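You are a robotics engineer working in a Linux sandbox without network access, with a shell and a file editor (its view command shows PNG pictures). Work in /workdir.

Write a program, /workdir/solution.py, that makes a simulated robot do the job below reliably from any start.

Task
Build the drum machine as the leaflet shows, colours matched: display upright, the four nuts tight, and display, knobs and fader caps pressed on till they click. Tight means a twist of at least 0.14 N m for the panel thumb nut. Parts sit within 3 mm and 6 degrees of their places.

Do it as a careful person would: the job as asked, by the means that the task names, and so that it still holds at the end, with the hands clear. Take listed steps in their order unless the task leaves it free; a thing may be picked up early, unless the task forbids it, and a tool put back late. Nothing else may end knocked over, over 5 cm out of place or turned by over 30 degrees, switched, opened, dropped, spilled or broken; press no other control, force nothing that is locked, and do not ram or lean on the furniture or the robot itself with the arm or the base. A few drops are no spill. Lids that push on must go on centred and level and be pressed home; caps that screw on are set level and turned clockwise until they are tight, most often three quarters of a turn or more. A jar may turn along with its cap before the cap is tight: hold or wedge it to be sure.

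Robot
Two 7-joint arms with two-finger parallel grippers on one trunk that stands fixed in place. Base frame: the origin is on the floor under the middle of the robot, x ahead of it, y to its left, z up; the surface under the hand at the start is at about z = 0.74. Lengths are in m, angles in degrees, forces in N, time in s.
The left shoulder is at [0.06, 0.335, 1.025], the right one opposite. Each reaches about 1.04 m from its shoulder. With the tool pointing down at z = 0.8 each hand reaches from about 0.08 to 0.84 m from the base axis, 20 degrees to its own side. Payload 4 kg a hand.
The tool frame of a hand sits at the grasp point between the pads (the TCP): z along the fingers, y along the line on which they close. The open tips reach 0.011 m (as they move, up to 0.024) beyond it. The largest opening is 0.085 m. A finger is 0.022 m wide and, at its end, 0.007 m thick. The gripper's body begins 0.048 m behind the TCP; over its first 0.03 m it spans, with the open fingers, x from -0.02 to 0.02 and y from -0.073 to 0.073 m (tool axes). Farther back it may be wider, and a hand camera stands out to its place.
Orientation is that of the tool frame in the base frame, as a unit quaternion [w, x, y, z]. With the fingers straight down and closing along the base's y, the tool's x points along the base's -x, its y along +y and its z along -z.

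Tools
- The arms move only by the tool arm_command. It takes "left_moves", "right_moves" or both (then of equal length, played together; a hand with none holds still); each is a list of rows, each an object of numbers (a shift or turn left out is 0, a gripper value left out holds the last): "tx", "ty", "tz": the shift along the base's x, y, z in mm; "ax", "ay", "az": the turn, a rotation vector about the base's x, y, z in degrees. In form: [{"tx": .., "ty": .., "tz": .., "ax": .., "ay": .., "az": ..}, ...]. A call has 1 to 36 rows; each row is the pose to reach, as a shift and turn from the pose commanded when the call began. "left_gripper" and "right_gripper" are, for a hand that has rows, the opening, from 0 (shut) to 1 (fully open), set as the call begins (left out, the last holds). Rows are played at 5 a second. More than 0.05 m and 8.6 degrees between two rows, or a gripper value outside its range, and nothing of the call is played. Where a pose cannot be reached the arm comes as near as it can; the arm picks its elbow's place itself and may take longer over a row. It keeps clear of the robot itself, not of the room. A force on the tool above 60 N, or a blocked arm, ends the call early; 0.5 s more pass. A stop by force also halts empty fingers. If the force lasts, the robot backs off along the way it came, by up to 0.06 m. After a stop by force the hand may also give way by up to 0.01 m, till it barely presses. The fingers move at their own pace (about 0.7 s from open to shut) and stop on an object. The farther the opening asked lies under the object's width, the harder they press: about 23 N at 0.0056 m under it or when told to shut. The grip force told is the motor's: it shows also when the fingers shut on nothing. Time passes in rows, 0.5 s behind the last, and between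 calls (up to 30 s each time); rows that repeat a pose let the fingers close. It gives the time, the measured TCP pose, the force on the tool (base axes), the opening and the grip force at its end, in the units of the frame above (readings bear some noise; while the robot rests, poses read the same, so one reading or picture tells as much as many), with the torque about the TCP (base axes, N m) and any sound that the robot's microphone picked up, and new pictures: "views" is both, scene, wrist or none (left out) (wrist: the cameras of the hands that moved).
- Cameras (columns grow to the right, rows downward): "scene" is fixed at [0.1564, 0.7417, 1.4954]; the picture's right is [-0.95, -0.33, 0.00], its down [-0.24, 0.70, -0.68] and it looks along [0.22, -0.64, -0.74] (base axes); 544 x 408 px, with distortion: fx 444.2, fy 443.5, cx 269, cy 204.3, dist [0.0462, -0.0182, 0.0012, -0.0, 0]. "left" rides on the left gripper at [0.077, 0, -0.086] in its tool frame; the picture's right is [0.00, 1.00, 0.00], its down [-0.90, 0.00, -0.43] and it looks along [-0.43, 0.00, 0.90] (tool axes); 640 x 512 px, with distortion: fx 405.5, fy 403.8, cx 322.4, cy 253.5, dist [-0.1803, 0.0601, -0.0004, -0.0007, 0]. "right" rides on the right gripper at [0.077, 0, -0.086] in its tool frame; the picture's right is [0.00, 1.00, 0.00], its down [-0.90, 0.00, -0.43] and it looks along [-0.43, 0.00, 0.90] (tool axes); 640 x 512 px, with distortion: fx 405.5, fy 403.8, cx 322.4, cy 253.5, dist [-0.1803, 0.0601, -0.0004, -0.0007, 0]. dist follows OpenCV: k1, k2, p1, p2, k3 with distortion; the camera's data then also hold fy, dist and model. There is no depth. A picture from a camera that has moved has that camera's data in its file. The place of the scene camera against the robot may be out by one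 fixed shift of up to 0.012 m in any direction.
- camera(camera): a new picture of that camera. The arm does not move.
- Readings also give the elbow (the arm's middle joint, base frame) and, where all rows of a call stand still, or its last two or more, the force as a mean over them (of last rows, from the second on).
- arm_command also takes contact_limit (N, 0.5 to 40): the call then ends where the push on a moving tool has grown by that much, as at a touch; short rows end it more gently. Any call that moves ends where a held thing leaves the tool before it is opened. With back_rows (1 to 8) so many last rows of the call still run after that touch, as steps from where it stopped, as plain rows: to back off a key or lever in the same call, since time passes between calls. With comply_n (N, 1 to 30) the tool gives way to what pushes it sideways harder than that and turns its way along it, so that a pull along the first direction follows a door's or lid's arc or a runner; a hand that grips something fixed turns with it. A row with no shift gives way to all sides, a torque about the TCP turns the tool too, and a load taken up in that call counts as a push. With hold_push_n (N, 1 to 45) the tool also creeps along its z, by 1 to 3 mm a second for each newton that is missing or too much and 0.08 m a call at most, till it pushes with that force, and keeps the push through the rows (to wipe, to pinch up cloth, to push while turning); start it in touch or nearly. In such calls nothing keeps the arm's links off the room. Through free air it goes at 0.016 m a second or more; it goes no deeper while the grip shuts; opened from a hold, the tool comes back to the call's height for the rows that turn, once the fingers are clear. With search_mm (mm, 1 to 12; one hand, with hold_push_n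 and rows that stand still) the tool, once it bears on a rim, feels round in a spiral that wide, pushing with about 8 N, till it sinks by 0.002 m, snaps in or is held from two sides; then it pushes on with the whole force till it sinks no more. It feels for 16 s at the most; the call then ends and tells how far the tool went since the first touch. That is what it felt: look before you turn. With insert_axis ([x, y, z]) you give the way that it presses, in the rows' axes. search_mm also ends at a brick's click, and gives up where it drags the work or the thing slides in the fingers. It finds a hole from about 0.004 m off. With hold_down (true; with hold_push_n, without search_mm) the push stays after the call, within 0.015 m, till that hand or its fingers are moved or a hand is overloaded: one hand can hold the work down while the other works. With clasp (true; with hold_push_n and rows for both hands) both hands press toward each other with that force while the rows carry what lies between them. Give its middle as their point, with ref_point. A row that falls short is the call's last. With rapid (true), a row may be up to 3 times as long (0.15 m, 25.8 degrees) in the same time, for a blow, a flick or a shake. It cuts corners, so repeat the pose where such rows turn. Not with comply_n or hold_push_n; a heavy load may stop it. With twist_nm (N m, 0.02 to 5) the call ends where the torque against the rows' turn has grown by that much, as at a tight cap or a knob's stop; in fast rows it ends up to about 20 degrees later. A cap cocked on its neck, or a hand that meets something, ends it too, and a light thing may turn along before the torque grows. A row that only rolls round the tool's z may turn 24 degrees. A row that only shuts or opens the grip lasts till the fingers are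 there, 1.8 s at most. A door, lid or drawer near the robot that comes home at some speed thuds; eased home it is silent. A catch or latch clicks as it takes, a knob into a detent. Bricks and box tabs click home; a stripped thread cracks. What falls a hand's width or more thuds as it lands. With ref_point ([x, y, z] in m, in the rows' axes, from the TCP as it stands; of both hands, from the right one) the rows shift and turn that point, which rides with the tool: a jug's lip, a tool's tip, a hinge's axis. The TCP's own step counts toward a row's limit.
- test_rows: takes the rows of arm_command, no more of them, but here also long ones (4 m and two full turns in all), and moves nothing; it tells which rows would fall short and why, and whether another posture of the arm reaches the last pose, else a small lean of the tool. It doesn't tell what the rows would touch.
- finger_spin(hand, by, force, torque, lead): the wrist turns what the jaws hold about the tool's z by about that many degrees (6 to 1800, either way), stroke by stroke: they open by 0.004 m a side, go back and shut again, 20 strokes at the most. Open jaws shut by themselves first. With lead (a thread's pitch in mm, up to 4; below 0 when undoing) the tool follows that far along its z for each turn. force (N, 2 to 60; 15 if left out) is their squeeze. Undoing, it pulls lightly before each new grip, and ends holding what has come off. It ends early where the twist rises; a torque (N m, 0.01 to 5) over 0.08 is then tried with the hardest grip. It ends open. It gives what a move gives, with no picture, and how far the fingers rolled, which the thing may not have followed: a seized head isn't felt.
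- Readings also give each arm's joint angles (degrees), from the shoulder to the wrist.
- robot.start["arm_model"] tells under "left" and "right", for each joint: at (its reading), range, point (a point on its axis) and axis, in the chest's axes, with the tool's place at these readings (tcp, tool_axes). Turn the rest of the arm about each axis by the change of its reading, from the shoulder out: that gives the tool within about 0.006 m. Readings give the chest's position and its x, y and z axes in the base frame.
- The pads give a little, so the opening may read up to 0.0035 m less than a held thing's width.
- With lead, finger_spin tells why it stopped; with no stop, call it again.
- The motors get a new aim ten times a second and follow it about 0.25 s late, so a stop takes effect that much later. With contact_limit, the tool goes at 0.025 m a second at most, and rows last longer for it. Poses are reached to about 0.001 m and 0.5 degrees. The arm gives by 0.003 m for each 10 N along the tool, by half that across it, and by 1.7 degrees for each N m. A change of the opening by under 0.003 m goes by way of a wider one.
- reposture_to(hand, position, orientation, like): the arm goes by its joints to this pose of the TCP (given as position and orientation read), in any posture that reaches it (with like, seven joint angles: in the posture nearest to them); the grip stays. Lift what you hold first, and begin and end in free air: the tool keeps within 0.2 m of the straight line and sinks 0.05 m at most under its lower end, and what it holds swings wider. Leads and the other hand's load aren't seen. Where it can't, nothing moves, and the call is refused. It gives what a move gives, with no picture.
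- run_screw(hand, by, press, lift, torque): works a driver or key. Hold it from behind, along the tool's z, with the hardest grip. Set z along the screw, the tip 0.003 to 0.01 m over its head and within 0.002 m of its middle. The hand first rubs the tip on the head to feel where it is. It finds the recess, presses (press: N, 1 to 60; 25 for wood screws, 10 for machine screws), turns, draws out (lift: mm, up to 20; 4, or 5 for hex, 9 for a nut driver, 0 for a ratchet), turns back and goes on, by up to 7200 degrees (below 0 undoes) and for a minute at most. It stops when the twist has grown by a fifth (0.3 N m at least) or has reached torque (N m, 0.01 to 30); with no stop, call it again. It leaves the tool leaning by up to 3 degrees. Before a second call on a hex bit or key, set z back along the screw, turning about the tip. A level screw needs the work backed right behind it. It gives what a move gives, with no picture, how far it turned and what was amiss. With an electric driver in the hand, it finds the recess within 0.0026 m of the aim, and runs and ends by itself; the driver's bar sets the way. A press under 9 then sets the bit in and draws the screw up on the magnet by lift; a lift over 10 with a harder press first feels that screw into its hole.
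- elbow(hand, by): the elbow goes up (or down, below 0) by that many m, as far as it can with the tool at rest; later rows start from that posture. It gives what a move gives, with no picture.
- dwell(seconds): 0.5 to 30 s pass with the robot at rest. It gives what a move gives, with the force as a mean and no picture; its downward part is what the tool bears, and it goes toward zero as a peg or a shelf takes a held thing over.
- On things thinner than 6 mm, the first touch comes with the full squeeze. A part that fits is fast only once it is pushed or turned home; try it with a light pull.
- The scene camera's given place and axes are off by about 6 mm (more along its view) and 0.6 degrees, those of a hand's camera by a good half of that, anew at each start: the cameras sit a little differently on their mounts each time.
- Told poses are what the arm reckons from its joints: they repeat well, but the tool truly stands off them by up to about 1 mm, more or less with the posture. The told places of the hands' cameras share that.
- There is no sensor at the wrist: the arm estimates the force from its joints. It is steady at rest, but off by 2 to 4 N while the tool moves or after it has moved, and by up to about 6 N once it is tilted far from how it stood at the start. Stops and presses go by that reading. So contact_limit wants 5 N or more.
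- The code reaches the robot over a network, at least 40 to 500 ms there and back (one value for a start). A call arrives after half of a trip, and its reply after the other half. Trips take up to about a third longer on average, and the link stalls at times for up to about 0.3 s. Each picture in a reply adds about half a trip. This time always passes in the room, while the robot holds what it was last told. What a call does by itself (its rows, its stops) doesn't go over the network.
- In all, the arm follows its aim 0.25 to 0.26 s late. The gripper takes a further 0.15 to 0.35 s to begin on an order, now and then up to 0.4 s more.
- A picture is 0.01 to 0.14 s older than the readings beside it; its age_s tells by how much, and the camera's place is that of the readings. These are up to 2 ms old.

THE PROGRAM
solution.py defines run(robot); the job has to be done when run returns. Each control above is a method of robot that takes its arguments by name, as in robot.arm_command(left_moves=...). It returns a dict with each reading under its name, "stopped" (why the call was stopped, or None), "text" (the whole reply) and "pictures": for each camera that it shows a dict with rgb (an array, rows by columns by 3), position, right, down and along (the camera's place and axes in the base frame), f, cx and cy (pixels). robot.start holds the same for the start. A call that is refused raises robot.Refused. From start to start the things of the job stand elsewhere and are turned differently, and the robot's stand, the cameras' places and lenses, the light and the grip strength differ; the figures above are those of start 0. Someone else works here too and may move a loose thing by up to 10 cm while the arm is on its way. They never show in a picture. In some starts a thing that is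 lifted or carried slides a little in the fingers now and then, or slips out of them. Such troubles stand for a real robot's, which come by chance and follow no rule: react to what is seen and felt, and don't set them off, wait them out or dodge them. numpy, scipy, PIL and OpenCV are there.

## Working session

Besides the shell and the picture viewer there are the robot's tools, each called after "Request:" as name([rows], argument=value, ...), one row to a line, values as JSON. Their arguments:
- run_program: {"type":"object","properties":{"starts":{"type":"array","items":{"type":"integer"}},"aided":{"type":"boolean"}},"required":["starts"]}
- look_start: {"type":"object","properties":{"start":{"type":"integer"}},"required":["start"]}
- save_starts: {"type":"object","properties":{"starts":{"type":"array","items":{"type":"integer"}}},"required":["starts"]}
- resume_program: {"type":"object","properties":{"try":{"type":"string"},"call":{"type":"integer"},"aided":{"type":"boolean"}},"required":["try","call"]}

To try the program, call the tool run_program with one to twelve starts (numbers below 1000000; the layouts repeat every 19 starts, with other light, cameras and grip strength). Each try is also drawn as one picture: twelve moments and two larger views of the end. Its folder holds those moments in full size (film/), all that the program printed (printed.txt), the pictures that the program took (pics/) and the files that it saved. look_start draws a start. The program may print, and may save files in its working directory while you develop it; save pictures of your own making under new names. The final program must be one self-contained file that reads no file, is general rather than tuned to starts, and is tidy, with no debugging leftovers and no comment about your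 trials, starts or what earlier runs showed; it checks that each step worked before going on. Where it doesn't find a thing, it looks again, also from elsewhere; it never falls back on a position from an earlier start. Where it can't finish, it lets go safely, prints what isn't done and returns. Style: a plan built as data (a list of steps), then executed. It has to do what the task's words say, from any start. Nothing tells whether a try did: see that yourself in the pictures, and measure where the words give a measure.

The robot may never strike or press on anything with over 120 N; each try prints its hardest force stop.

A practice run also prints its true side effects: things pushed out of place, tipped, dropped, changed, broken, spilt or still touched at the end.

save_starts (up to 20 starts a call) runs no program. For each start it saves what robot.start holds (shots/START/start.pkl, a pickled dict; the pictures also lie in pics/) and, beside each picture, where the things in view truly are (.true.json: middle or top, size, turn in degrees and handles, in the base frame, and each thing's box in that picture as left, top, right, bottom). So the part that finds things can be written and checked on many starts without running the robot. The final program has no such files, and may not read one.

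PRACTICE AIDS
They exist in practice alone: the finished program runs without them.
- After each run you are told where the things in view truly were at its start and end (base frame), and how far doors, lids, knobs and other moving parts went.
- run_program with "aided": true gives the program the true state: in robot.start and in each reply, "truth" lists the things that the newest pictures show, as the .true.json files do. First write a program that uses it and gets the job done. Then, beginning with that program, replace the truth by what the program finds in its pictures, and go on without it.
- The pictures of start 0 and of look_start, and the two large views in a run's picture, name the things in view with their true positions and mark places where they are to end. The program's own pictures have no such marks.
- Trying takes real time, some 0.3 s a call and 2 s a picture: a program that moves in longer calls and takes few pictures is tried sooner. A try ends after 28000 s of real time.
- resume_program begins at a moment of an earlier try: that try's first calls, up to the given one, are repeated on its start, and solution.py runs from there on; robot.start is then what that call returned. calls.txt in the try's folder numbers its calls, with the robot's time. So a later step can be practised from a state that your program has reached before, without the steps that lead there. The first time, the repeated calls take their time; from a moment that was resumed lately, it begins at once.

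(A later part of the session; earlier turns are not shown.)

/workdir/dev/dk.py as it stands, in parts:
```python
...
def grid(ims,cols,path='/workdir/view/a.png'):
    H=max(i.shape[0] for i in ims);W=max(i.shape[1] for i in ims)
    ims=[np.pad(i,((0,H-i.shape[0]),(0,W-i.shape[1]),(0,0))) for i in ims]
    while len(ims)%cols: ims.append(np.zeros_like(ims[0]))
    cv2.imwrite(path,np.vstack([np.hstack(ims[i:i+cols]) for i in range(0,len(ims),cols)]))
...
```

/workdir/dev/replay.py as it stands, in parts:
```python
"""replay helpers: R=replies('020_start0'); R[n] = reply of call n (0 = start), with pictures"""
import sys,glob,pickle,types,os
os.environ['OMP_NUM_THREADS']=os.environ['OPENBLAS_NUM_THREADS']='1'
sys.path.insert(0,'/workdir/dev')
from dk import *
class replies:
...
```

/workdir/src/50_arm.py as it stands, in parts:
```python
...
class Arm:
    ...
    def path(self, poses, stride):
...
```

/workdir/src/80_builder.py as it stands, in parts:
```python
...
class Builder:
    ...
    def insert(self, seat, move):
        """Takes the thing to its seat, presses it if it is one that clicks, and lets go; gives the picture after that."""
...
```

```bash
cd /workdir && cut -c1-200 runs/021_start22/log.txt | sed -n 1,200p
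```

```text
[0 #0] STEP survey the bench
[47 #11] STEP calibrate the right camera
[71 #16]   cam [0.2, 1.9, -6.6, 0.2, -0.3, -0.3]
[71 #16] STEP calibrate the left camera
[99 #22]   cam [-2.3, -1.3, 0.6, -0.2, 0.3, -0.1]
[99 #22] STEP spot the small parts
[99 #22]   case [621.3, 2.2, 748.7] hd-94.7 t0.0 stock 18: k27@340,106 k17@370,-149 k14@391,-305 k14@462,-205 r34@396,-50 r34@420,400 r20@493,-147 o35@347,221 o33@439,344 y35@382,299 y34@418,128 y21@3
[99 #22] STEP make the case ready
[106 #23]   lettering True
[106 #23] STEP fit the board
[106 #23]   plan  board [602, 280, 776] t0: left seat cost0.5 w0.057/0.065 lean0
[116 #26]     measure>deck s0.78 [-0.9, -0.1, -0.2] hd-0.0 t0.0
[121 #27]     confirm>deck s0.78 [0.0, -0.3, -0.2] hd0.0 t0.1
[126 #29]     grasped w0.0568
[131 #31]     in hand [0.1, 0.2, 0.2] hd0.0 t0.2
[132 #32]     in hand [0.1, 0.2, 0.2] hd0.0 t0.2
[135 #33]     lowered True [0.2, 0.3, 0.3] hd-0.0 t0.0 F[0.0, 1.1, 5.6]
[149 #38]     measure>deck s0.77 [0.2, 0.3, 1.0] hd-0.0 t0.1
[149 #38]     measure>deck s0.77 [-0.2, -0.1, 0.0] hd0.1 t0.0
[149 #38] STEP fit the rear red pad
[156 #40]     seen 2v at [396, -50, 758]: 1.78 e0.78 red pad [396, -51, 760] t0 | 0.96 e0.38 red pad [396, -50, 751] t160
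[156 #40]   plan red pad [396, -51, 760] t0: left seat cost0.1 w0.026/0.034 lean0
[159 #41]     confirm s0.79 [-0.3, 0.2, -0.0] hd0.1 t0.0
[164 #43]     grasped w0.026
[168 #45]     in hand [-0.2, -0.1, -0.1] hd0.0 t0.0
[168 #45]     confirm>deck s0.73 [0.1, 0.1, -0.0] hd-0.0 t0.0
[171 #46]     lowered True [0.2, 0.5, -0.2] hd0.3 t0.1 F[1.1, 0.6, 3.6]
[174 #48]     looks_seated>deck s0.76 [-0.0, -0.0, -0.0] hd0.0 t0.0
[174 #48]     looks_seated s0.77 [0.0, -0.2, -1.6] hd0.3 t0.0
[174 #48] STEP fit the rear orange pad
[184 #50]     seen 2v at [439, 344, 758]: 1.64 e0.64 orange pad [438, 345, 759] t0 | 0.94 e0.29 orange pad [438, 345, 759] t16
[184 #50]   plan orange pad [438, 345, 759] t0: left seat cost0.3 w0.026/0.034 lean0
[188 #51]     confirm s0.70 [0.4, -0.3, -0.0] hd0.1 t0.0
[197 #55] !! SETBACK the grip did not take
[202 #57]     seen 2v at [439, 345, 759]: 
[220 #62]     seen 2v at [493, 383, 758]: 1.55 e0.54 orange pad [492, 383, 759] t0 | 0.80 e0.28 orange pad [491, 383, 758] t119
[220 #62]   plan orange pad [492, 383, 759] t0: left seat cost0.2 w0.026/0.034 lean0
[224 #63]     confirm s0.64 [-0.0, 0.1, 0.0] hd0.2 t0.0
[228 #65]     grasped w0.026
[234 #67]     in hand [0.2, -0.0, 0.0] hd-0.0 t0.0
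[234 #67]     confirm>deck s0.80 [0.0, -0.2, -0.2] hd0.0 t0.0
[237 #68]     lowered True [-0.4, -0.1, -0.0] hd0.2 t0.2 F[-0.5, 1.1, 2.5]
[240 #70]     looks_seated>deck s0.81 [-0.0, 0.1, 0.3] hd0.1 t0.0
[240 #70]     looks_seated s0.65 [0.2, 0.0, -0.8] hd0.1 t0.0
[240 #70] STEP fit the rear yellow pad
[249 #72]     seen 2v at [418, 128, 758]: 1.74 e0.74 yellow pad [417, 127, 760] t0 | 0.92 e0.34 yellow pad [417, 126, 754] t154
[249 #72]   plan yellow pad [417, 127, 760] t0: left seat cost0.2 w0.026/0.034 lean0
[253 #73]     confirm s0.68 [0.1, 0.0, 0.0] hd-0.2 t0.0
[257 #75]     grasped w0.026
[262 #77]     in hand [0.1, 0.3, -0.2] hd0.0 t0.0
[262 #77]     confirm>deck s0.75 [0.1, 0.1, -0.3] hd0.0 t0.0
[265 #78]     lowered True [0.4, -0.2, 0.2] hd0.2 t0.2 F[-0.8, 1.4, 3.3]
[268 #80]     looks_seated>deck s0.74 [0.1, 0.4, 0.0] hd-0.0 t0.0
[268 #80]     looks_seated s0.73 [-0.0, 0.1, -0.2] hd0.3 t0.0
[268 #80] STEP fit the front red pad
[276 #82]     seen 2v at [421, 401, 756]: 1.56 e0.55 red pad [421, 400, 760] t1 | 0.95 e0.36 red pad [421, 401, 752] t156
[276 #82]   plan red pad [421, 400, 760] t0: left seat cost0.2 w0.026/0.034 lean0
[281 #83]     confirm s0.43 [-0.1, -0.4, 0.0] hd0.0 t0.0
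[286 #85]     grasped w0.026
[291 #87]     in hand [-0.2, -0.2, -0.1] hd0.0 t0.0
[291 #87]     confirm>deck s0.77 [0.2, -0.2, 0.5] hd0.0 t0.0
[294 #88]     lowered True [0.1, 0.3, 0.3] hd0.2 t0.0 F[0.5, 0.9, 2.7]
[298 #90]     looks_seated>deck s0.78 [-0.2, -0.3, -0.1] hd0.0 t0.0
[298 #90]     looks_seated s0.84 [0.3, -0.7, -1.6] hd0.3 t0.0
[298 #90] STEP fit the front orange pad
[307 #92]     seen 2v at [346, 220, 749]: 1.55 e0.56 orange pad [346, 220, 755] t18 | 1.19 e0.23 orange pad [347, 220, 754] t4
[307 #92]   plan orange pad [346, 220, 755] t18: right seat cost2.5 w0.026/0.034 lean18
[320 #94]     confirm s0.33 [-0.5, 0.0, 0.2] hd0.1 t0.0
[325 #96]     grasped w0.026
[330 #98] !! SETBACK the pad has slid in the fingers
[347 #105]     seen 2v at [412, 74, 759]: 1.64 e0.70 orange pad [413, 77, 757] t0 | 1.57 e0.64 orange pad [413, 77, 758] t1
[347 #105]   plan orange pad [413, 77, 757] t0: right seat cost1.6 w0.026/0.034 lean0
[350 #106]     confirm s0.73 [0.0, 0.1, -0.0] hd-0.4 t0.0
[355 #108]     grasped w0.026
[359 #110]     in hand [0.1, -0.2, 0.2] hd-0.0 t0.0
[359 #110]     confirm>deck s0.65 [-1.6, -1.8, -2.6] hd0.2 t0.0
[362 #111]     lowered True [0.2, -0.2, -0.1] hd0.1 t0.2 F[-0.2, 0.0, -0.2]
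[365 #113]     looks_seated>deck s0.67 [-0.0, -0.2, -0.2] hd0.0 t0.0
[365 #113]     looks_seated s0.72 [0.5, -0.8, -1.5] hd0.4 t0.0
[365 #113] STEP fit the front yellow pad
[378 #116]     seen 2v at [382, 299, 757]: 1.61 e0.59 yellow pad [382, 298, 760] t1 | 1.49 e0.48 yellow pad [382, 299, 760] t3
[378 #116]   plan yellow pad [382, 298, 760] t0: left seat cost1.8 w0.026/0.034 lean0
[385 #118]     reposture left  [381.2, 298.1, 896.4] F [-0.3, 0.8, 0.7] w 0.0848 []
[387 #119]     confirm s0.60 [0.1, 0.3, -0.0] hd-0.4 t0.0
[392 #121]     grasped w0.026
[397 #123]     in hand [-0.2, -0.1, -0.1] hd0.0 t0.0
[397 #123]     confirm>deck s0.77 [1.7, 1.9, 2.2] hd-0.2 t0.0
[400 #124]     lowered True [0.4, 0.1, 1.1] hd0.2 t0.3 F[0.4, 1.5, 4.1]
[403 #126]     looks_seated>deck s0.82 [-0.1, 0.1, -0.1] hd-0.0 t0.0
[403 #126]     looks_seated s0.68 [-0.3, 0.2, -0.3] hd0.3 t0.0
[403 #126] STEP fit the display
[419 #129]     seen 2v at [340, 106, 749]: 1.54 e0.40  display [338, 108, 750] t175 | 1.46 e0.65  display [340, 108, 748] t89
[423 #130]     seen 3v at [340, 106, 749]: 1.50 e0.37  display [339, 108, 750] t166 | 1.47 e0.60  display [339, 108, 748] t89
[423 #130]   plan  display [339, 108, 750] t166: right stage [404.6, 42.3, 766.9] hd150.0 t90.0 cost0.8 w0.022/0.030 lean45
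[431 #132]     reposture right  [316.6, 142.6, 899.9] F [-2.1, 1.0, 0.2] w 0.0852 []
[433 #133]     confirm s0.16 [1.4, 0.3, 0.1] hd1.0 t0.2
[433 #133] !! SETBACK the display is not where it was
[442 #135]     seen 2v at [339, 108, 750]: 1.51 e0.53  display [340, 108, 749] t90 | 1.39 e0.55  display [340, 108, 749] t89
[447 #136]     seen 3v at [339, 108, 750]: 1.44 e0.57  display [340, 108, 748] t90 | 1.36 e0.55  display [340, 108, 749] t89
[447 #136]   plan  display [340, 108, 748] t90: right stage [407.7, 45.4, 760.1] hd30.0 t90.0 cost0.8 w0.017/0.025 lean1
[455 #137]     confirm s0.56 [0.8, -0.0, 0.3] hd-0.0 t0.5
[460 #139]     grasped w0.0176
[479 #146]     seen 2v at [412, 38, 760]: 1.40 e0.62  display [412, 37, 756] t89 | 1.29 e0.57  display [412, 37, 757] t90
[483 #147]     seen 3v at [412, 38, 760]: 1.41 e0.57  display [412, 37, 757] t88 | 1.41 e0.56  display [412, 37, 757] t89
[483 #147]   plan  display [412, 37, 757] t88: right stage [407.7, 21.4, 760.1] hd30.0 t90.0 cost0.1 w0.036/0.044 lean2
[488 #148]     confirm s0.55 [-0.4, 0.0, -0.5] hd0.0 t0.4
[493 #150]     grasped w0.036
[511 #157]     seen 2v at [412, 14, 760]: 1.53 e0.65  display [412, 14, 757] t88 | 1.53 e0.67  display [412, 13, 757] t89
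[515 #158]     seen 3v at [412, 14, 760]: 1.45 e0.61  display [412, 14, 757] t90 | 1.34 e0.60  display [412, 14, 757] t90
[515 #158]   plan  display [412, 14, 757] t90: left stage [404.6, 10.3, 760.1] hd60.0 t90.0 cost0.9 w0.036/0.044 lean1
[532 #161]     confirm s0.72 [0.7, 0.0, -0.5] hd-0.0 t0.7
[536 #163]     grasped w0.036
[564 #171]     seen 2v at [412, 6, 760]: 1.52 e0.59  display [412, 6, 758] t89 | 1.51 e0.43  display [410, 7, 759] t177
[569 #172]     seen 3v at [412, 6, 760]: 1.42 e0.54  display [412, 6, 757] t91 | 1.42 e0.54  display [412, 6, 757] t91
[569 #172]   plan  display [412, 6, 757] t91: right stage [412.0, 2.0, 752.8] hd30.0 t0.0 cost2.5 w0.036/0.040 lean46
[579 #174]     confirm s0.55 [-0.5, -0.0, -1.2] hd-0.0 t0.5
[584 #176]     grasped w0.036
[604 #183]     seen 2v at [412, 2, 761]: 1.61 e0.61  display [412, 2, 755] t2 | 1.39 e0.49  display [411, 2, 754] t2
[604 #183]   plan  display [412, 2, 755] t0: right seat cost0.4 w0.022/0.030 lean0
[608 #184]     confirm s0.67 [-0.3, -0.2, -0.0] hd0.7 t0.0
[613 #186]     grasped w0.022
[620 #188]     in hand [0.1, -0.2, -0.1] hd-0.0 t0.0
[620 #188]     confirm>deck s0.69 [-0.1, -1.5, -2.0] hd0.2 t0.0
[625 #190]     arm_comma right {'hold_push_n': 10} [661.5, -69.4, 793.1] F [-4.8, -0.3, 9.8] w 0.022 []
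[625 #190]     lowered True [-0.8, 0.2, 3.4] hd-0.0 t0.3 F[-4.8, -0.3, 9.8]
[628 #191]     arm_comma right {'hold_push_n': 16} [661.4, -69.2, 789.2] F [-7.4, -1.5, 16.4] w 0.022 ['heard: snap']
[632 #193] STEP fit the panel
[632 #193]   plan  panel [597, -299, 775] t0: right seat cost0.4 w0.016/0.024 lean0
[642 #196]     measure>deck s0.71 [-0.2, 0.2, -0.2] hd-0.2 t0.0
[649 #197]     confirm>deck s0.92 [1.4, -0.5, 0.1] hd-0.0 t0.2
[653 #199]     grasped w0.0152
[658 #201]     in hand [0.1, -0.2, 0.7] hd0.2 t0.1
[660 #202]     in hand [0.1, -0.2, 0.7] hd0.2 t0.1
[664 #204]     arm_comma right {'hold_push_n': 10} [616.1, 9.8, 807.8] F [-1.4, -1.1, 6.5] w 0.0152 []
[671 #205]     arm_comma right {'hold_push_n': 10, 'search_mm': 3} [614.2, 9.3, 807.8] F [1.0, -0.4, -1.8] w 0.0152 ['the right tool went since the first touch: [-0.0016, -0.0004, 0.0003]', 'stopped i
[671 #205]     lowered True [-0.2, -0.6, 13.1] hd0.2 t1.1 F[1.0, -0.4, -1.8]
[686 #210]     measure>deck s0.87 [-0.2, -0.1, 0.9] hd0.3 t0.2
[686 #210]     measure>deck s0.77 [0.1, -0.1, 0.0] hd0.0 t0.0
[686 #210] STEP fit the rear left nut
[704 #213]     seen 2v at [474, 47, 758]: 1.95 e0.75 yellow knob [475, 47, 758] t0 | 1.59 e0.85 yellow knob [475, 47, 756] t179
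[712 #215]     seen 2v at [328, -84, 749]: 1.88 e0.69 yellow nut [331, -85, 746] t2 | 1.52 e0.41 yellow nut [331, -84, 746] t26
[712 #215]   plan yellow nut [331, -85, 746] t0: left seat cost0.1 w0.019/0.027 lean0
[716 #216]     confirm s0.67 [0.2, 0.4, -0.0] hd-1.2 t0.0
[720 #218]     grasped w0.0184
[726 #220]     in hand [-0.2, 0.1, -0.1] hd-0.0 t0.0
[726 #220]     confirm>deck s0.86 [0.2, 1.6, 2.2] hd-0.1 t0.0
[729 #221]     lowered True [0.0, -0.5, 4.8] hd0.1 t0.1 F[-0.8, 1.7, 5.5]
[732 #223]     looks_seated>deck s0.85 [-0.1, -0.1, -0.1] hd0.0 t0.0
[732 #223]     looks_seated s0.76 [-1.3, 0.6, -1.7] hd-5.1 t0.0
[735 #224]     confirm>deck s0.85 [-0.2, 0.1, 0.1] hd-0.0 t0.0
[740 #226]     grasped w0.0184
[753 #230]     arm_comma left {'twist_nm': 0.2} [701.0, 109.4, 804.9] F [2.7, -2.3, 1.3] w 0.0184 Tz -0.25 j7 124 []
[766 #234]     arm_comma left {'twist_nm': 0.2} [700.7, 109.5, 804.9] F [-1.2, -2.4, 0.0] w 0.0196 Tz -0.26 j7 125 []
[780 #238]     arm_comma left {'twist_nm': 0.2} [700.4, 109.3, 804.4] F [-0.4, -1.6, 1.3] w 0.0184 Tz -0.27 j7 130 []
[793 #242]     arm_comma left {'twist_nm': 0.2} [700.7, 109.5, 804.6] F [0.7, -0.7, 1.8] w 0.02 Tz -0.2 j7 125 []
[807 #246]     arm_comma left {'twist_nm': 0.2} [700.2, 109.5, 804.9] F [0.1, -1.7, 0.3] w 0.0184 Tz -0.16 j7 125 []
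[821 #250]     arm_comma left {'twist_nm': 0.2} [700.5, 109.6, 804.5] F [0.6, -1.3, 1.6] w 0.0196 Tz -0.17 j7 128 []
[872 #252]     finger_sp left  [700.7, 109.5, 803.1] F [1.7, 1.6, 1.4] w 0.0304 ['fingers rolled: 410.0', 'strokes: 5', 'stopped: the twist at the wrist rose to the torque asked for']
[875 #254] STEP fit the front left nut
[884 #256]     seen 2v at [339, 68, 749]: 1.83 e0.66 yellow nut [340, 66, 746] t177 | 1.48 e0.65 yellow nut [340, 66, 742] t3
[884 #256]   plan yellow nut [340, 66, 746] t177: left stage [408.8, 16.5, 762.8] hd-30.0 t90.0 cost0.5 w0.019/0.028 lean40
[889 #257]     confirm s0.57 [-0.2, 0.5, 0.0] hd-0.7 t0.0
[893 #259]     grasped w0.02
[912 #266]     seen 2v at [412, 22, 763]: 1.86 e0.73 yellow nut [412, 22, 758] t91 | 1.83 e0.70 yellow nut [412, 23, 758] t91
[912 #266]   plan yellow nut [412, 22, 758] t91: left stage [412.0, 6.0, 752.1] hd150.0 t0.0 cost0.4 w0.019/0.028 lean46
[918 #267]     confirm s0.70 [-0.5, -0.0, -1.2] hd-0.0 t0.4
[922 #269]     grasped w0.0184
[942 #276]     seen 2v at [412, 6, 759]: 1.85 e0.74 yellow nut [413, 4, 755] t1 | 1.84 e0.74 yellow nut [413, 4, 755] t1
[942 #276]   plan yellow nut [413, 4, 755] t0: left seat cost0.0 w0.019/0.027 lean0
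[946 #277]     confirm s0.67 [-0.2, 0.3, -0.0] hd-3.8 t0.0
[951 #279]     grasped w0.02
[955 #281]     in hand [-0.3, 0.0, 0.2] hd-0.0 t0.0
[955 #281]     confirm>deck s0.84 [0.3, -0.2, 0.4] hd-0.0 t0.0
[958 #282]     lowered True [0.4, 0.1, 4.1] hd-0.0 t0.1 F[-0.1, 2.9, 6.3]
[962 #284]     looks_seated>deck s0.87 [-0.1, 0.1, -0.1] hd-0.0 t0.0
[962 #284]     looks_seated s0.73 [0.5, -0.7, -1.1] hd-1.6 t0.0
[965 #285]     confirm>deck s0.84 [-0.1, -0.3, 0.6] hd0.1 t0.0
[970 #287]     grasped w0.0192
[979 #291]     arm_comma left {'twist_nm': 0.2} [556.7, 120.8, 805.8] F [-0.5, 1.5, 1.0] w 0.0184 Tz -0.05 j7 106 []
[991 #295]     arm_comma left {'twist_nm': 0.2} [557.0, 120.6, 806.3] F [0.5, 1.2, 2.1] w 0.0184 Tz -0.13 j7 91 []
[1002 #299]     arm_comma left {'twist_nm': 0.2} [557.0, 120.6, 806.1] F [0.3, -0.2, 2.5] w 0.0196 Tz -0.1 j7 87 []
[1013 #303]     arm_comma left {'twist_nm': 0.2} [556.3, 120.1, 805.7] F [0.7, -1.8, 2.0] w 0.0184 Tz -0.12 j7 89 []
[1026 #307]     arm_comma left {'twist_nm': 0.2} [556.5, 120.6, 805.4] F [2.2, -0.2, 2.5] w 0.0196 Tz -0.14 j7 90 []
[1038 #311]     arm_comma left {'twist_nm': 0.2} [555.9, 120.1, 805.2] F [-1.0, -1.6, 1.7] w 0.0184 Tz -0.22 j7 87 []
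[1049 #315]     arm_comma left {'twist_nm': 0.2} [556.9, 120.9, 806.1] F [0.4, -1.3, 1.0] w 0.02 Tz -0.15 j7 86 []
[1092 #317]     finger_sp left  [556.3, 120.8, 806.4] F [1.6, 1.8, 1.3] w 0.0308 ['fingers rolled: 416.0', 'strokes: 4', 'stopped: the twist at the wrist rose to the torque asked for']
[1096 #319] STEP fit the front right nut
[1105 #321]     seen 2v at [457, -57, 758]: 1.86 e0.69 yellow nut [457, -56, 755] t3 | 1.84 e0.67 yellow nut [457, -56, 755] t3
[1105 #321]   plan yellow nut [457, -56, 755] t0: left seat cost0.1 w0.019/0.027 lean0
[1109 #322]     confirm s0.74 [0.4, -0.1, -0.0] hd3.5 t0.0
[1113 #324]     grasped w0.0188
[1118 #326]     in hand [-0.4, -0.3, 0.3] hd-0.0 t0.0
[1118 #326]     confirm>deck s0.69 [0.5, -0.2, -1.0] hd-0.0 t0.0
[1121 #327]     arm_comma left {'contact_limit': 9} [540.2, -102.9, 810.5] F [-0.6, 1.4, 2.2] w 0.0188 ['stopped in row 10: touch']
[1124 #329]     arm_comma left {'hold_push_n': 10} [540.3, -103.1, 810.4] F [-1.0, 4.8, 10.0] w 0.0184 []
[1132 #330]     arm_comma left {'hold_push_n': 10, 'search_mm': 3} [537.2, -101.6, 809.6] F [1.0, -0.6, 2.4] w 0.0184 ['the left tool went since the first touch: [-0.0031, 0.0013, -0.0007]', 'stopped 
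[1132 #330]     lowered True [-1.8, 1.2, 4.6] hd0.2 t1.7 F[1.0, -0.6, 2.4]
[1135 #332]     looks_seated>deck s0.71 [0.1, -1.5, -0.3] hd-0.6 t0.0
[1135 #332]     looks_seated s0.73 [-0.2, -1.1, 0.4] hd-0.4 t0.0
[1138 #333]     confirm>deck s0.72 [-0.1, 0.3, 0.2] hd-0.0 t0.0
```

```bash
cd /workdir && cut -c1-230 runs/021_start22/log.txt | sed -n 201,345p
```

```text
[1143 #335]     grasped w0.0184
[1154 #339]     arm_comma left {'twist_nm': 0.2} [536.7, -101.8, 804.6] F [-4.0, 2.8, 1.4] w 0.0184 Tz -0.07 j7 116 []
[1167 #343]     arm_comma left {'twist_nm': 0.2} [537.9, -102.0, 804.8] F [0.0, 2.8, 1.6] w 0.0184 Tz -0.18 j7 115 []
[1180 #347]     arm_comma left {'twist_nm': 0.2} [537.8, -101.8, 804.4] F [0.2, 3.5, 0.7] w 0.0184 Tz -0.13 j7 115 []
[1193 #351]     arm_comma left {'twist_nm': 0.2} [537.7, -101.9, 804.4] F [-0.7, 3.8, 1.0] w 0.0184 Tz -0.18 j7 113 []
[1206 #355]     arm_comma left {'twist_nm': 0.2} [537.8, -102.0, 804.5] F [2.0, 1.7, 0.5] w 0.0184 Tz -0.13 j7 114 []
[1218 #359]     arm_comma left {'twist_nm': 0.2} [537.9, -102.1, 804.2] F [0.2, 3.1, 1.9] w 0.0184 Tz -0.25 j7 112 []
[1231 #363]     arm_comma left {'twist_nm': 0.2} [537.8, -102.0, 804.1] F [-0.4, 4.0, 0.6] w 0.0184 Tz -0.15 j7 115 []
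[1268 #365]     finger_sp left  [537.4, -102.4, 803.2] F [1.2, 1.7, 2.0] w 0.0284 ['fingers rolled: 233.0', 'strokes: 4', 'stopped: the twist at the wrist rose to the torque asked for']
[1272 #367] STEP fit the rear right nut
[1285 #370]     reposture right  [345.3, 168.1, 911.0] F [0.7, -1.2, -1.9] w 0.0852 []
[1291 #372]     seen 2v at [345, 168, 749]: 1.48 e0.27 yellow nut [342, 167, 747] t173 | 1.46 e0.55 yellow nut [342, 167, 743] t3
[1295 #373]     seen 3v at [345, 168, 749]: 1.51 e0.53 yellow nut [343, 167, 744] t3 | 1.43 e0.31 yellow nut [342, 167, 748] t177
[1295 #373]   plan yellow nut [343, 167, 744] t0: right seat cost1.6 w0.019/0.027 lean0
[1300 #374]     confirm s0.65 [-0.2, -0.1, -0.0] hd1.4 t0.0
[1304 #376]     grasped w0.0184
[1310 #378]     in hand [-0.8, 0.7, 0.7] hd-0.0 t0.0
[1310 #378]     confirm>deck s0.78 [0.1, -1.3, -2.4] hd0.4 t0.0
[1313 #379]     arm_comma right {'contact_limit': 9} [681.7, -114.8, 813.9] F [0.2, -1.1, -1.3] w 0.0184 ['stopped in row 10: touch']
[1315 #380]     arm_comma right {'contact_limit': 9} [682.0, -115.0, 814.1] F [0.3, -0.7, -0.9] w 0.0184 ['stopped in row 3: touch']
[1317 #381]     arm_comma right {'hold_push_n': 10} [681.2, -115.0, 807.9] F [-4.3, -1.0, 3.8] w 0.0184 []
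[1317 #381]     lowered True [-0.4, -0.7, 2.7] hd0.2 t0.2 F[-4.3, -1.0, 3.8]
[1321 #383]     looks_seated>deck s0.70 [-0.1, 0.3, 0.2] hd0.0 t0.0
[1321 #383]     looks_seated s0.64 [-2.9, -1.7, -4.8] hd2.1 t0.0
[1321 #383]     does not look seated
[1330 #385]     study>deck s0.69 [-0.7, -0.3, -0.8] hd-0.0 t0.0
[1330 #385]     seen 2v at [681, -114, 782]: 
[1349 #390]     seen 2v at [675, -137, 758]: 1.32 e0.31 yellow nut [677, -133, 759] t73 | 1.01 e0.76 yellow nut [675, -131, 755] t108
[1353 #391]     seen 3v at [675, -137, 758]: 
[1372 #396]     seen 2v at [493, -147, 758]: 1.72 e0.65 red knob [492, -146, 756] t1 | 1.32 e0.82 red knob [492, -146, 754] t179
[1378 #398]     seen 2v at [398, -253, 758]: 1.55 e0.48 green knob [397, -254, 756] t1 | 1.00 e0.54 green knob [397, -254, 754] t179
[1389 #400]     seen 2v at [370, -149, 755]: 1.68 e0.69  fader cap [370, -149, 754] t2 | 1.48 e0.72  fader cap [370, -149, 754] t178
[1397 #402]     seen 2v at [337, -8, 749]: 1.67 e0.62 blue knob [337, -7, 747] t1 | 1.22 e0.78 blue knob [337, -7, 745] t179
[1405 #404]     seen 2v at [462, -205, 758]: 1.73 e0.75  fader cap [461, -206, 754] t2 | 1.73 e0.75  fader cap [461, -206, 754] t2
[1413 #406]     seen 2v at [390, -305, 758]: 1.74 e0.76  fader cap [390, -305, 754] t2 | 1.74 e0.76  fader cap [390, -305, 754] t2
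[1448 #415]   case [618.7, 2.9, 746.5] hd-94.9 t0.0 stock 18: y18@475,47 r18@492,-146 g18@397,-254 k15@370,-149 b18@337,-7 k15@461,-206 k15@390,-305 y9@684,-137
[1467 #418]     seen 2v at [684, -137, 758]: 
[1515 #430]   case [618.6, 2.9, 746.2] hd-94.9 t0.0 stock 18: y18@475,47 r18@492,-146 g18@397,-254 k15@370,-149 b18@337,-7 k15@461,-206 k15@390,-305 y10@683,-137
[1532 #433]     seen 2v at [683, -137, 758]: 0.86 e0.63 yellow knob [675, -128, 752] t161 | 0.78 e0.66 yellow knob [674, -126, 747] t28
[1536 #434]     seen 3v at [683, -137, 758]: 0.72 e0.45 yellow knob [673, -127, 752] t33 | 0.64 e0.47 yellow knob [674, -128, 752] t161
[1536 #434] !! SETBACK no nut of that colour is in sight
[1573 #443]   case [618.7, 2.9, 746.4] hd-94.9 t0.0 stock 17: y18@475,47 r18@492,-146 g18@397,-254 k15@370,-149 b18@337,-7 k15@461,-206 k15@390,-305
[1611 #452]   case [620.0, 2.7, 748.9] hd-95.1 t0.0 stock 18: y18@475,47 r18@492,-146 g18@397,-254 k15@370,-149 b18@337,-7 k15@461,-206 k15@390,-305 y11@683,-137
[1625 #454]     seen 2v at [683, -137, 758]: 
[1637 #457] !! SETBACK no nut of that colour is in sight
[1673 #466]   case [618.8, 3.1, 746.3] hd-94.9 t0.0 stock 18: y18@475,47 r18@492,-146 g18@397,-254 k15@370,-149 b18@337,-7 k15@461,-206 k15@390,-305 y12@686,-141
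[1689 #469]     seen 2v at [686, -141, 758]: 
[1736 #481]   case [618.6, 3.5, 746.5] hd-94.9 t0.0 stock 18: y18@475,47 r18@492,-146 g18@397,-254 k15@370,-149 b18@337,-7 k15@461,-206 k15@390,-305 y10@682,-136
[1755 #484]     seen 2v at [682, -136, 758]: 
[1775 #489]     study>deck s0.64 [-0.6, -0.8, -1.5] hd0.1 t0.0
[1775 #489]     seen 2v at [678, -119, 785]: 1.49 e0.40 yellow knob [680, -112, 785] t169 | 1.40 e0.62 yellow nut [680, -113, 786] t3
[1780 #490]     study>deck s0.63 [-0.2, 0.1, 0.4] hd0.0 t0.0
[1780 #490]     seen 3v at [678, -119, 785]: 1.41 e0.57 yellow nut [680, -113, 786] t5 | 1.39 e0.58 yellow nut [680, -113, 786] t2
[1784 #491]     confirm>deck s0.76 [-0.1, 0.2, -0.1] hd0.0 t0.0
[1789 #493]     grasped w0.0196
[1800 #497]     arm_comma right {'twist_nm': 0.2} [681.6, -113.7, 801.8] F [-3.4, -5.1, -0.9] w 0.0196 Tz -0.04 j7 -114 []
[1815 #501]     arm_comma right {'twist_nm': 0.2} [681.6, -113.5, 801.8] F [1.1, -2.4, -0.2] w 0.0196 Tz 0.1 j7 -118 []
[1828 #505]     arm_comma right {'twist_nm': 0.2} [681.4, -113.6, 802.1] F [-1.5, -2.6, -1.2] w 0.0184 Tz 0.04 j7 -119 []
[1842 #509]     arm_comma right {'twist_nm': 0.2} [681.6, -114.0, 801.7] F [-2.6, -4.5, -1.2] w 0.0184 Tz 0.04 j7 -117 []
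[1855 #513]     arm_comma right {'twist_nm': 0.2} [681.5, -114.0, 802.0] F [-2.6, -4.1, -1.9] w 0.0184 Tz 0.0 j7 -124 []
[1869 #517]     arm_comma right {'twist_nm': 0.2} [681.9, -113.9, 802.4] F [0.1, -1.3, -1.9] w 0.0196 Tz 0.03 j7 -120 []
[1913 #519]     finger_sp right  [681.7, -113.9, 801.2] F [0.0, -0.4, -2.0] w 0.0296 ['fingers rolled: 450.0', 'strokes: 4']
[1927 #521]     finger_sp right  [681.6, -113.9, 802.6] F [0.3, -0.9, -2.1] w 0.0288 ['fingers rolled: 12.0', 'strokes: 2', 'stopped: the twist at the wrist rose to the torque asked for']
[1930 #523] STEP fit the red knob
[1930 #523]   plan red knob [492, -146, 756] t0: left seat cost0.8 w0.018/0.026 lean0
[1943 #525]     confirm s0.73 [1.2, 0.8, 0.0] hd2.1 t0.0
[1947 #527]     grasped w0.0172
[1952 #529]     in hand [-0.6, 0.2, 0.4] hd-0.0 t0.0
[1952 #529]     confirm>deck s0.77 [1.0, 2.3, 3.0] hd-0.1 t0.0
[1955 #530]     lowered True [-0.2, 0.1, 0.0] hd0.1 t0.2 F[-0.5, 1.6, 2.5]
[1958 #531]     arm_comma left {'hold_push_n': 13} [671.2, 73.3, 805.2] F [-4.9, 3.6, 12.2] w 0.0172 ['heard: snap']
[1961 #533] STEP fit the yellow knob
[1961 #533]   plan yellow knob [475, 47, 758] t0: left seat cost0.2 w0.018/0.026 lean0
[1965 #534]     confirm s0.71 [0.1, -0.2, 0.0] hd-4.1 t0.0
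[1969 #536]     grasped w0.0172
[1974 #538]     in hand [-0.7, 0.4, 0.6] hd-0.0 t0.0
[1974 #538]     confirm>deck s0.85 [-0.1, 0.1, -0.2] hd0.0 t0.0
[1977 #539]     lowered True [0.8, -0.6, 1.3] hd0.1 t0.0 F[-0.1, 0.5, 5.6]
[1980 #540]     arm_comma left {'hold_push_n': 13} [669.6, 38.8, 807.0] F [-3.1, 2.7, 13.6] w 0.0172 ['heard: snap']
[1983 #542] STEP fit the green knob
[1983 #542]   plan green knob [397, -254, 756] t0: left seat cost0.5 w0.018/0.026 lean0
[1988 #543]     confirm s0.71 [1.5, 0.4, 0.0] hd6.3 t0.0
[1992 #545]     grasped w0.0172
[1998 #547]     in hand [-0.2, 0.9, 0.7] hd0.0 t0.0
[1998 #547]     confirm>deck s0.87 [0.0, 0.1, 0.0] hd-0.0 t0.0
[2001 #548]     arm_comma left {'contact_limit': 9} [667.5, 4.8, 815.5] F [-0.7, 3.1, 2.8] w 0.0172 ['stopped in row 11: touch']
[2002 #549]     lowered True [-0.2, -0.0, -1.1] hd-0.1 t0.0 F[1.5, 2.9, 4.4]
[2005 #550]     arm_comma left {'hold_push_n': 13} [666.1, 5.8, 804.4] F [-2.4, 5.3, 13.1] w 0.0172 ['heard: snap']
[2008 #552] STEP fit the blue knob
[2008 #552]   plan blue knob [337, -7, 747] t0: left seat cost0.8 w0.018/0.026 lean0
[2012 #553]     confirm s0.77 [1.4, 0.7, 0.0] hd2.6 t0.0
[2017 #555]     grasped w0.0172
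[2022 #557]     in hand [-0.2, 0.3, 0.2] hd0.0 t0.0
[2022 #557]     confirm>deck s0.86 [0.1, -0.1, 0.1] hd0.0 t0.0
[2025 #558]     lowered True [0.2, 0.2, 0.2] hd0.0 t0.0 F[-1.7, 2.2, 5.0]
[2027 #559]     arm_comma left {'hold_push_n': 13} [662.8, -28.2, 805.3] F [-7.2, 5.9, 13.3] w 0.0172 ['heard: snap']
[2031 #561] STEP fit the left fader cap
[2031 #561]   plan  fader cap [461, -206, 754] t0: left seat cost0.3 w0.020/0.028 lean0
[2036 #562]     confirm s0.85 [2.5, -1.5, 0.0] hd-0.3 t0.0
[2040 #564]     grasped w0.02
[2045 #566]     in hand [0.7, 0.2, 0.5] hd0.0 t0.0
[2045 #566]     confirm>deck s0.90 [0.5, -0.1, 0.2] hd0.0 t0.0
[2049 #567]     arm_comma left {'contact_limit': 9} [576.8, -42.3, 812.6] F [0.9, 0.9, 5.0] w 0.02 ['stopped in row 11: touch']
[2052 #569]     arm_comma left {'hold_push_n': 10} [576.4, -42.2, 812.2] F [0.5, 2.2, 10.4] w 0.02 []
[2057 #570]     arm_comma left {'hold_push_n': 10, 'search_mm': 3} [576.7, -38.4, 803.6] F [0.8, 0.7, 3.3] w 0.02 ['the left tool went since the first touch: [0.0006, 0.0037, -0.0084]', 'heard: snap', 'stopped in row 8: it sank an
[2057 #570]     lowered True [2.3, -0.5, -2.4] hd0.1 t0.0 F[0.8, 0.7, 3.3]
[2060 #572] STEP fit the middle fader cap
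[2060 #572]   plan  fader cap [370, -149, 754] t0: left seat cost0.2 w0.020/0.028 lean0
[2064 #573]     confirm s0.88 [0.4, -1.6, 0.0] hd0.9 t0.0
[2069 #575]     grasped w0.02
[2074 #577]     in hand [1.1, 0.2, 0.8] hd0.0 t0.0
[2074 #577]     confirm>deck s0.83 [-0.5, 0.2, -0.2] hd-0.0 t0.0
[2079 #579]     arm_comma left {'hold_push_n': 10} [603.4, -66.0, 811.7] F [-1.4, 1.3, 10.2] w 0.02 []
[2085 #580]     arm_comma left {'hold_push_n': 10, 'search_mm': 3} [601.8, -70.2, 802.6] F [0.4, 1.9, 3.3] w 0.02 ['the left tool went since the first touch: [-0.0016, -0.004, -0.009]', 'stopped in row 8: it sank and bears again, 
[2085 #580]     lowered True [-6.7, -0.1, -3.2] hd-0.0 t0.0 F[0.4, 1.9, 3.3]
[2088 #581]     arm_comma left {'hold_push_n': 15} [602.0, -70.1, 802.6] F [-4.0, 5.2, 15.3] w 0.02 []
[2105 #582]     arm_comma left {'hold_push_n': 15, 'search_mm': 2} [602.1, -70.7, 802.7] F [0.0, -1.0, 9.7] w 0.02 ['the left tool went since the first touch: [0.0, -0.0006, 0.0001]']
[2108 #584]     looks_seated>deck s0.83 [-0.1, 0.2, -0.1] hd-0.0 t0.0
[2108 #584]     looks_seated s0.37 [7.4, 0.2, 14.1] hd-0.1 t0.0
[2108 #584]     does not look seated
[2116 #586]     study>deck s0.70 [-0.4, -0.1, -0.5] hd0.0 t0.0
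[2116 #586]     seen 2v at [603, -63, 786]: 1.80 e0.72  fader cap [603, -71, 785] t1 | 1.66 e0.51  fader cap [602, -72, 785] t9
[2116 #586]   plan  fader cap [603, -71, 785] t0: left seat cost0.3 w0.020/0.028 lean0
[2121 #587]     confirm s0.85 [-0.3, -0.1, 0.0] hd0.3 t0.0
[2126 #589]     grasped w0.02
[2129 #591]     in hand [-0.1, -0.1, 0.0] hd0.0 t0.0
[2129 #591]     confirm>deck s0.68 [-0.1, 0.2, 0.0] hd-0.3 t0.0
[2133 #592]     arm_comma left {'contact_limit': 9} [602.4, -67.5, 815.3] F [-0.5, 1.5, 2.2] w 0.02 ['stopped in row 11: touch']
[2134 #593]     arm_comma left {'contact_limit': 9} [602.5, -67.2, 815.3] F [0.3, 1.5, 2.9] w 0.02 ['stopped in row 3: touch']
[2137 #594]     arm_comma left {'hold_push_n': 10} [603.1, -68.2, 814.5] F [0.4, 2.2, 10.6] w 0.02 []
[2143 #595]     arm_comma left {'hold_push_n': 10, 'search_mm': 3} [601.9, -71.7, 805.4] F [-0.5, 1.1, 3.5] w 0.02 ['the left tool went since the first touch: [-0.0013, -0.0034, -0.0094]', 'stopped in row 8: it sank and bears agai
[2143 #595]     lowered True [-5.6, 0.0, 0.1] hd-0.4 t0.0 F[-0.5, 1.1, 3.5]
[2145 #596]     arm_comma left {'hold_push_n': 15} [602.6, -72.0, 805.3] F [-4.2, 3.5, 14.9] w 0.02 []
[2162 #597]     arm_comma left {'hold_push_n': 15, 'search_mm': 2} [603.7, -72.4, 805.3] F [-0.8, 2.7, 8.4] w 0.02 ['the left tool went since the first touch: [0.0014, -0.0004, 0.0]']
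[2166 #599]     looks_seated>deck s0.49 [0.0, -0.1, 0.0] hd-0.1 t0.0
[2166 #599]     looks_seated s0.68 [-1.5, 1.1, -2.4] hd-2.6 t0.0
[2166 #599]     does not look seated
[2173 #601]     study>deck s0.24 [0.6, -0.3, -0.3] hd-0.8 t0.0
[2173 #601]     seen 2v at [603, -67, 785]: 1.82 e0.72  fader cap [605, -73, 786] t3 | 1.68 e0.56  fader cap [605, -72, 785] t10
[2178 #602]     study>deck s0.25 [0.4, 0.1, -0.2] hd-0.8 t0.0
[2178 #602]     seen 3v at [603, -67, 785]: 1.83 e0.69  fader cap [605, -73, 786] t2 | 1.83 e0.68  fader cap [605, -73, 786] t2
[2178 #602]   plan  fader cap [605, -73, 786] t0: left seat cost0.6 w0.020/0.028 lean0
[2183 #603]     confirm s0.85 [0.1, 0.1, -0.0] hd-0.2 t0.0
[2188 #605]     grasped w0.02
[2191 #607]     in hand [-0.7, 0.1, -0.5] hd0.0 t0.0
```

View /workdir/runs/021_start22/film.png

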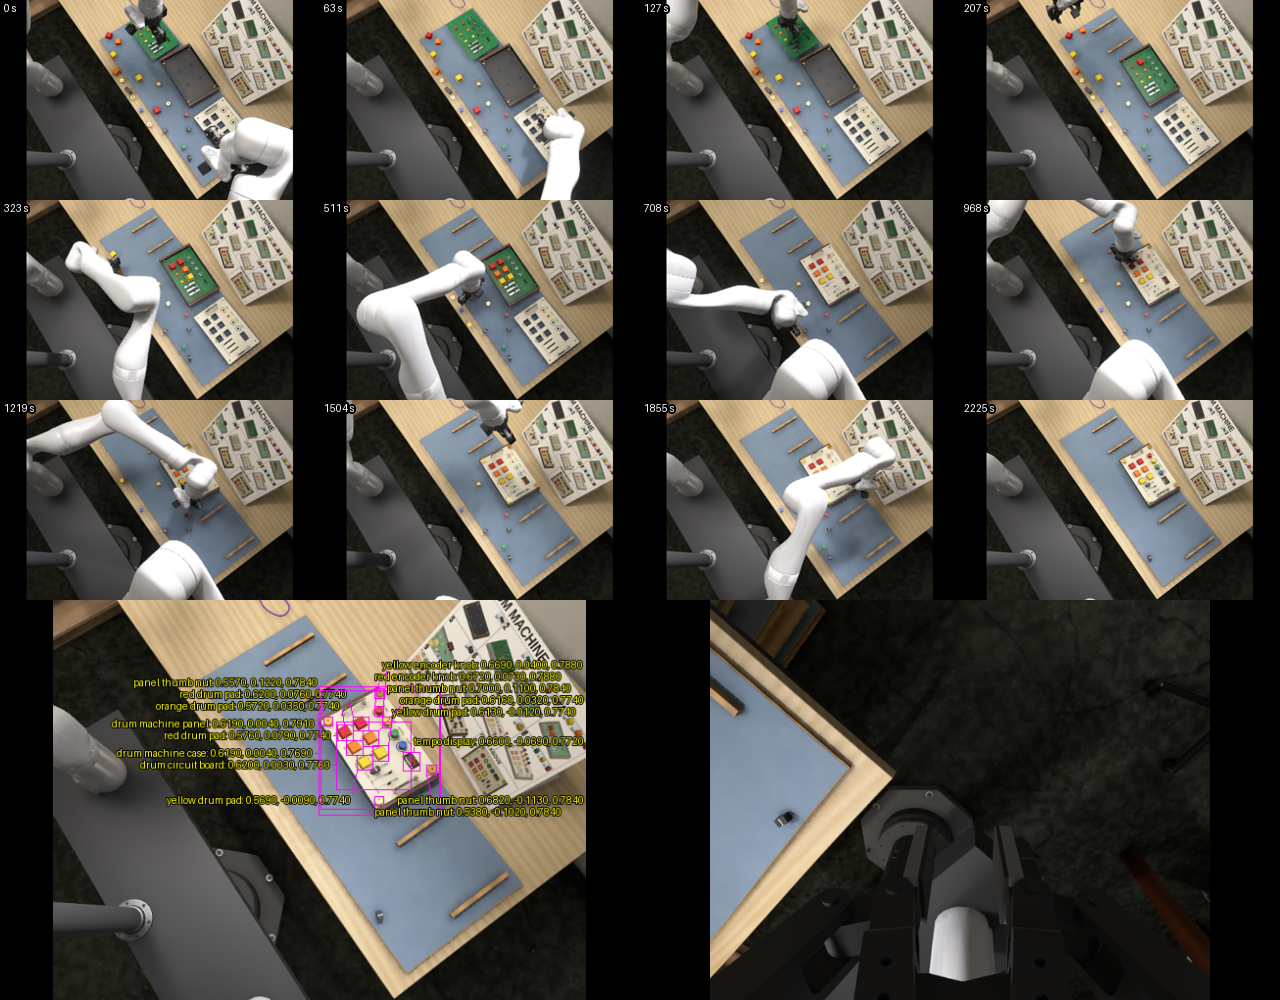

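```bash
cd /workdir && cut -c1-200 runs/021_start22/log.txt | sed -n 345,356p; cat > /tmp/a.py <<'E'
import sys; sys.path.insert(0,'/workdir/dev')
from replay import *
R=replies('021_start22')
ims=[]
for n in (566,572,577,584,586,591,599,601,607):
    r=R[n]
    for c,p in r['pictures'].items():
        im=p['rgb'][:,:,::-1].copy(); cv2.putText(im,f'{n} {c}',(5,20),0,0.7,(255,0,255),2); ims.append(im)
grid(ims,3)
E
python3 /tmp/a.py
```

```text
[2191 #607]     in hand [-0.7, 0.1, -0.5] hd0.0 t0.0
[2191 #607]     confirm>deck s0.33 [-1.4, -0.2, -0.6] hd-0.9 t0.0
[2193 #609] REFUSED arm_command row 11 steps farther than a row can; nothing moved
[2193 #609] !! SETBACK arm_command was refused: row 11 steps farther than a row can; nothing moved
[2194 #611] REFUSED arm_command row 11 steps farther than a row can; nothing moved
[2194 #611] !! SETBACK arm_command was refused: row 11 steps farther than a row can; nothing moved
[2195 #613] REFUSED arm_command row 11 steps farther than a row can; nothing moved
[2195 #613] !! SETBACK arm_command was refused: row 11 steps farther than a row can; nothing moved
[2197 #615] REFUSED arm_command row 11 steps farther than a row can; nothing moved
[2197 #615] !! SETBACK arm_command was refused: row 11 steps farther than a row can; nothing moved
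[2198 #617] REFUSED arm_command row 11 steps farther than a row can; nothing moved
[2198 #617] !! SETBACK arm_command was refused: row 11 steps farther than a row can; nothing moved
```

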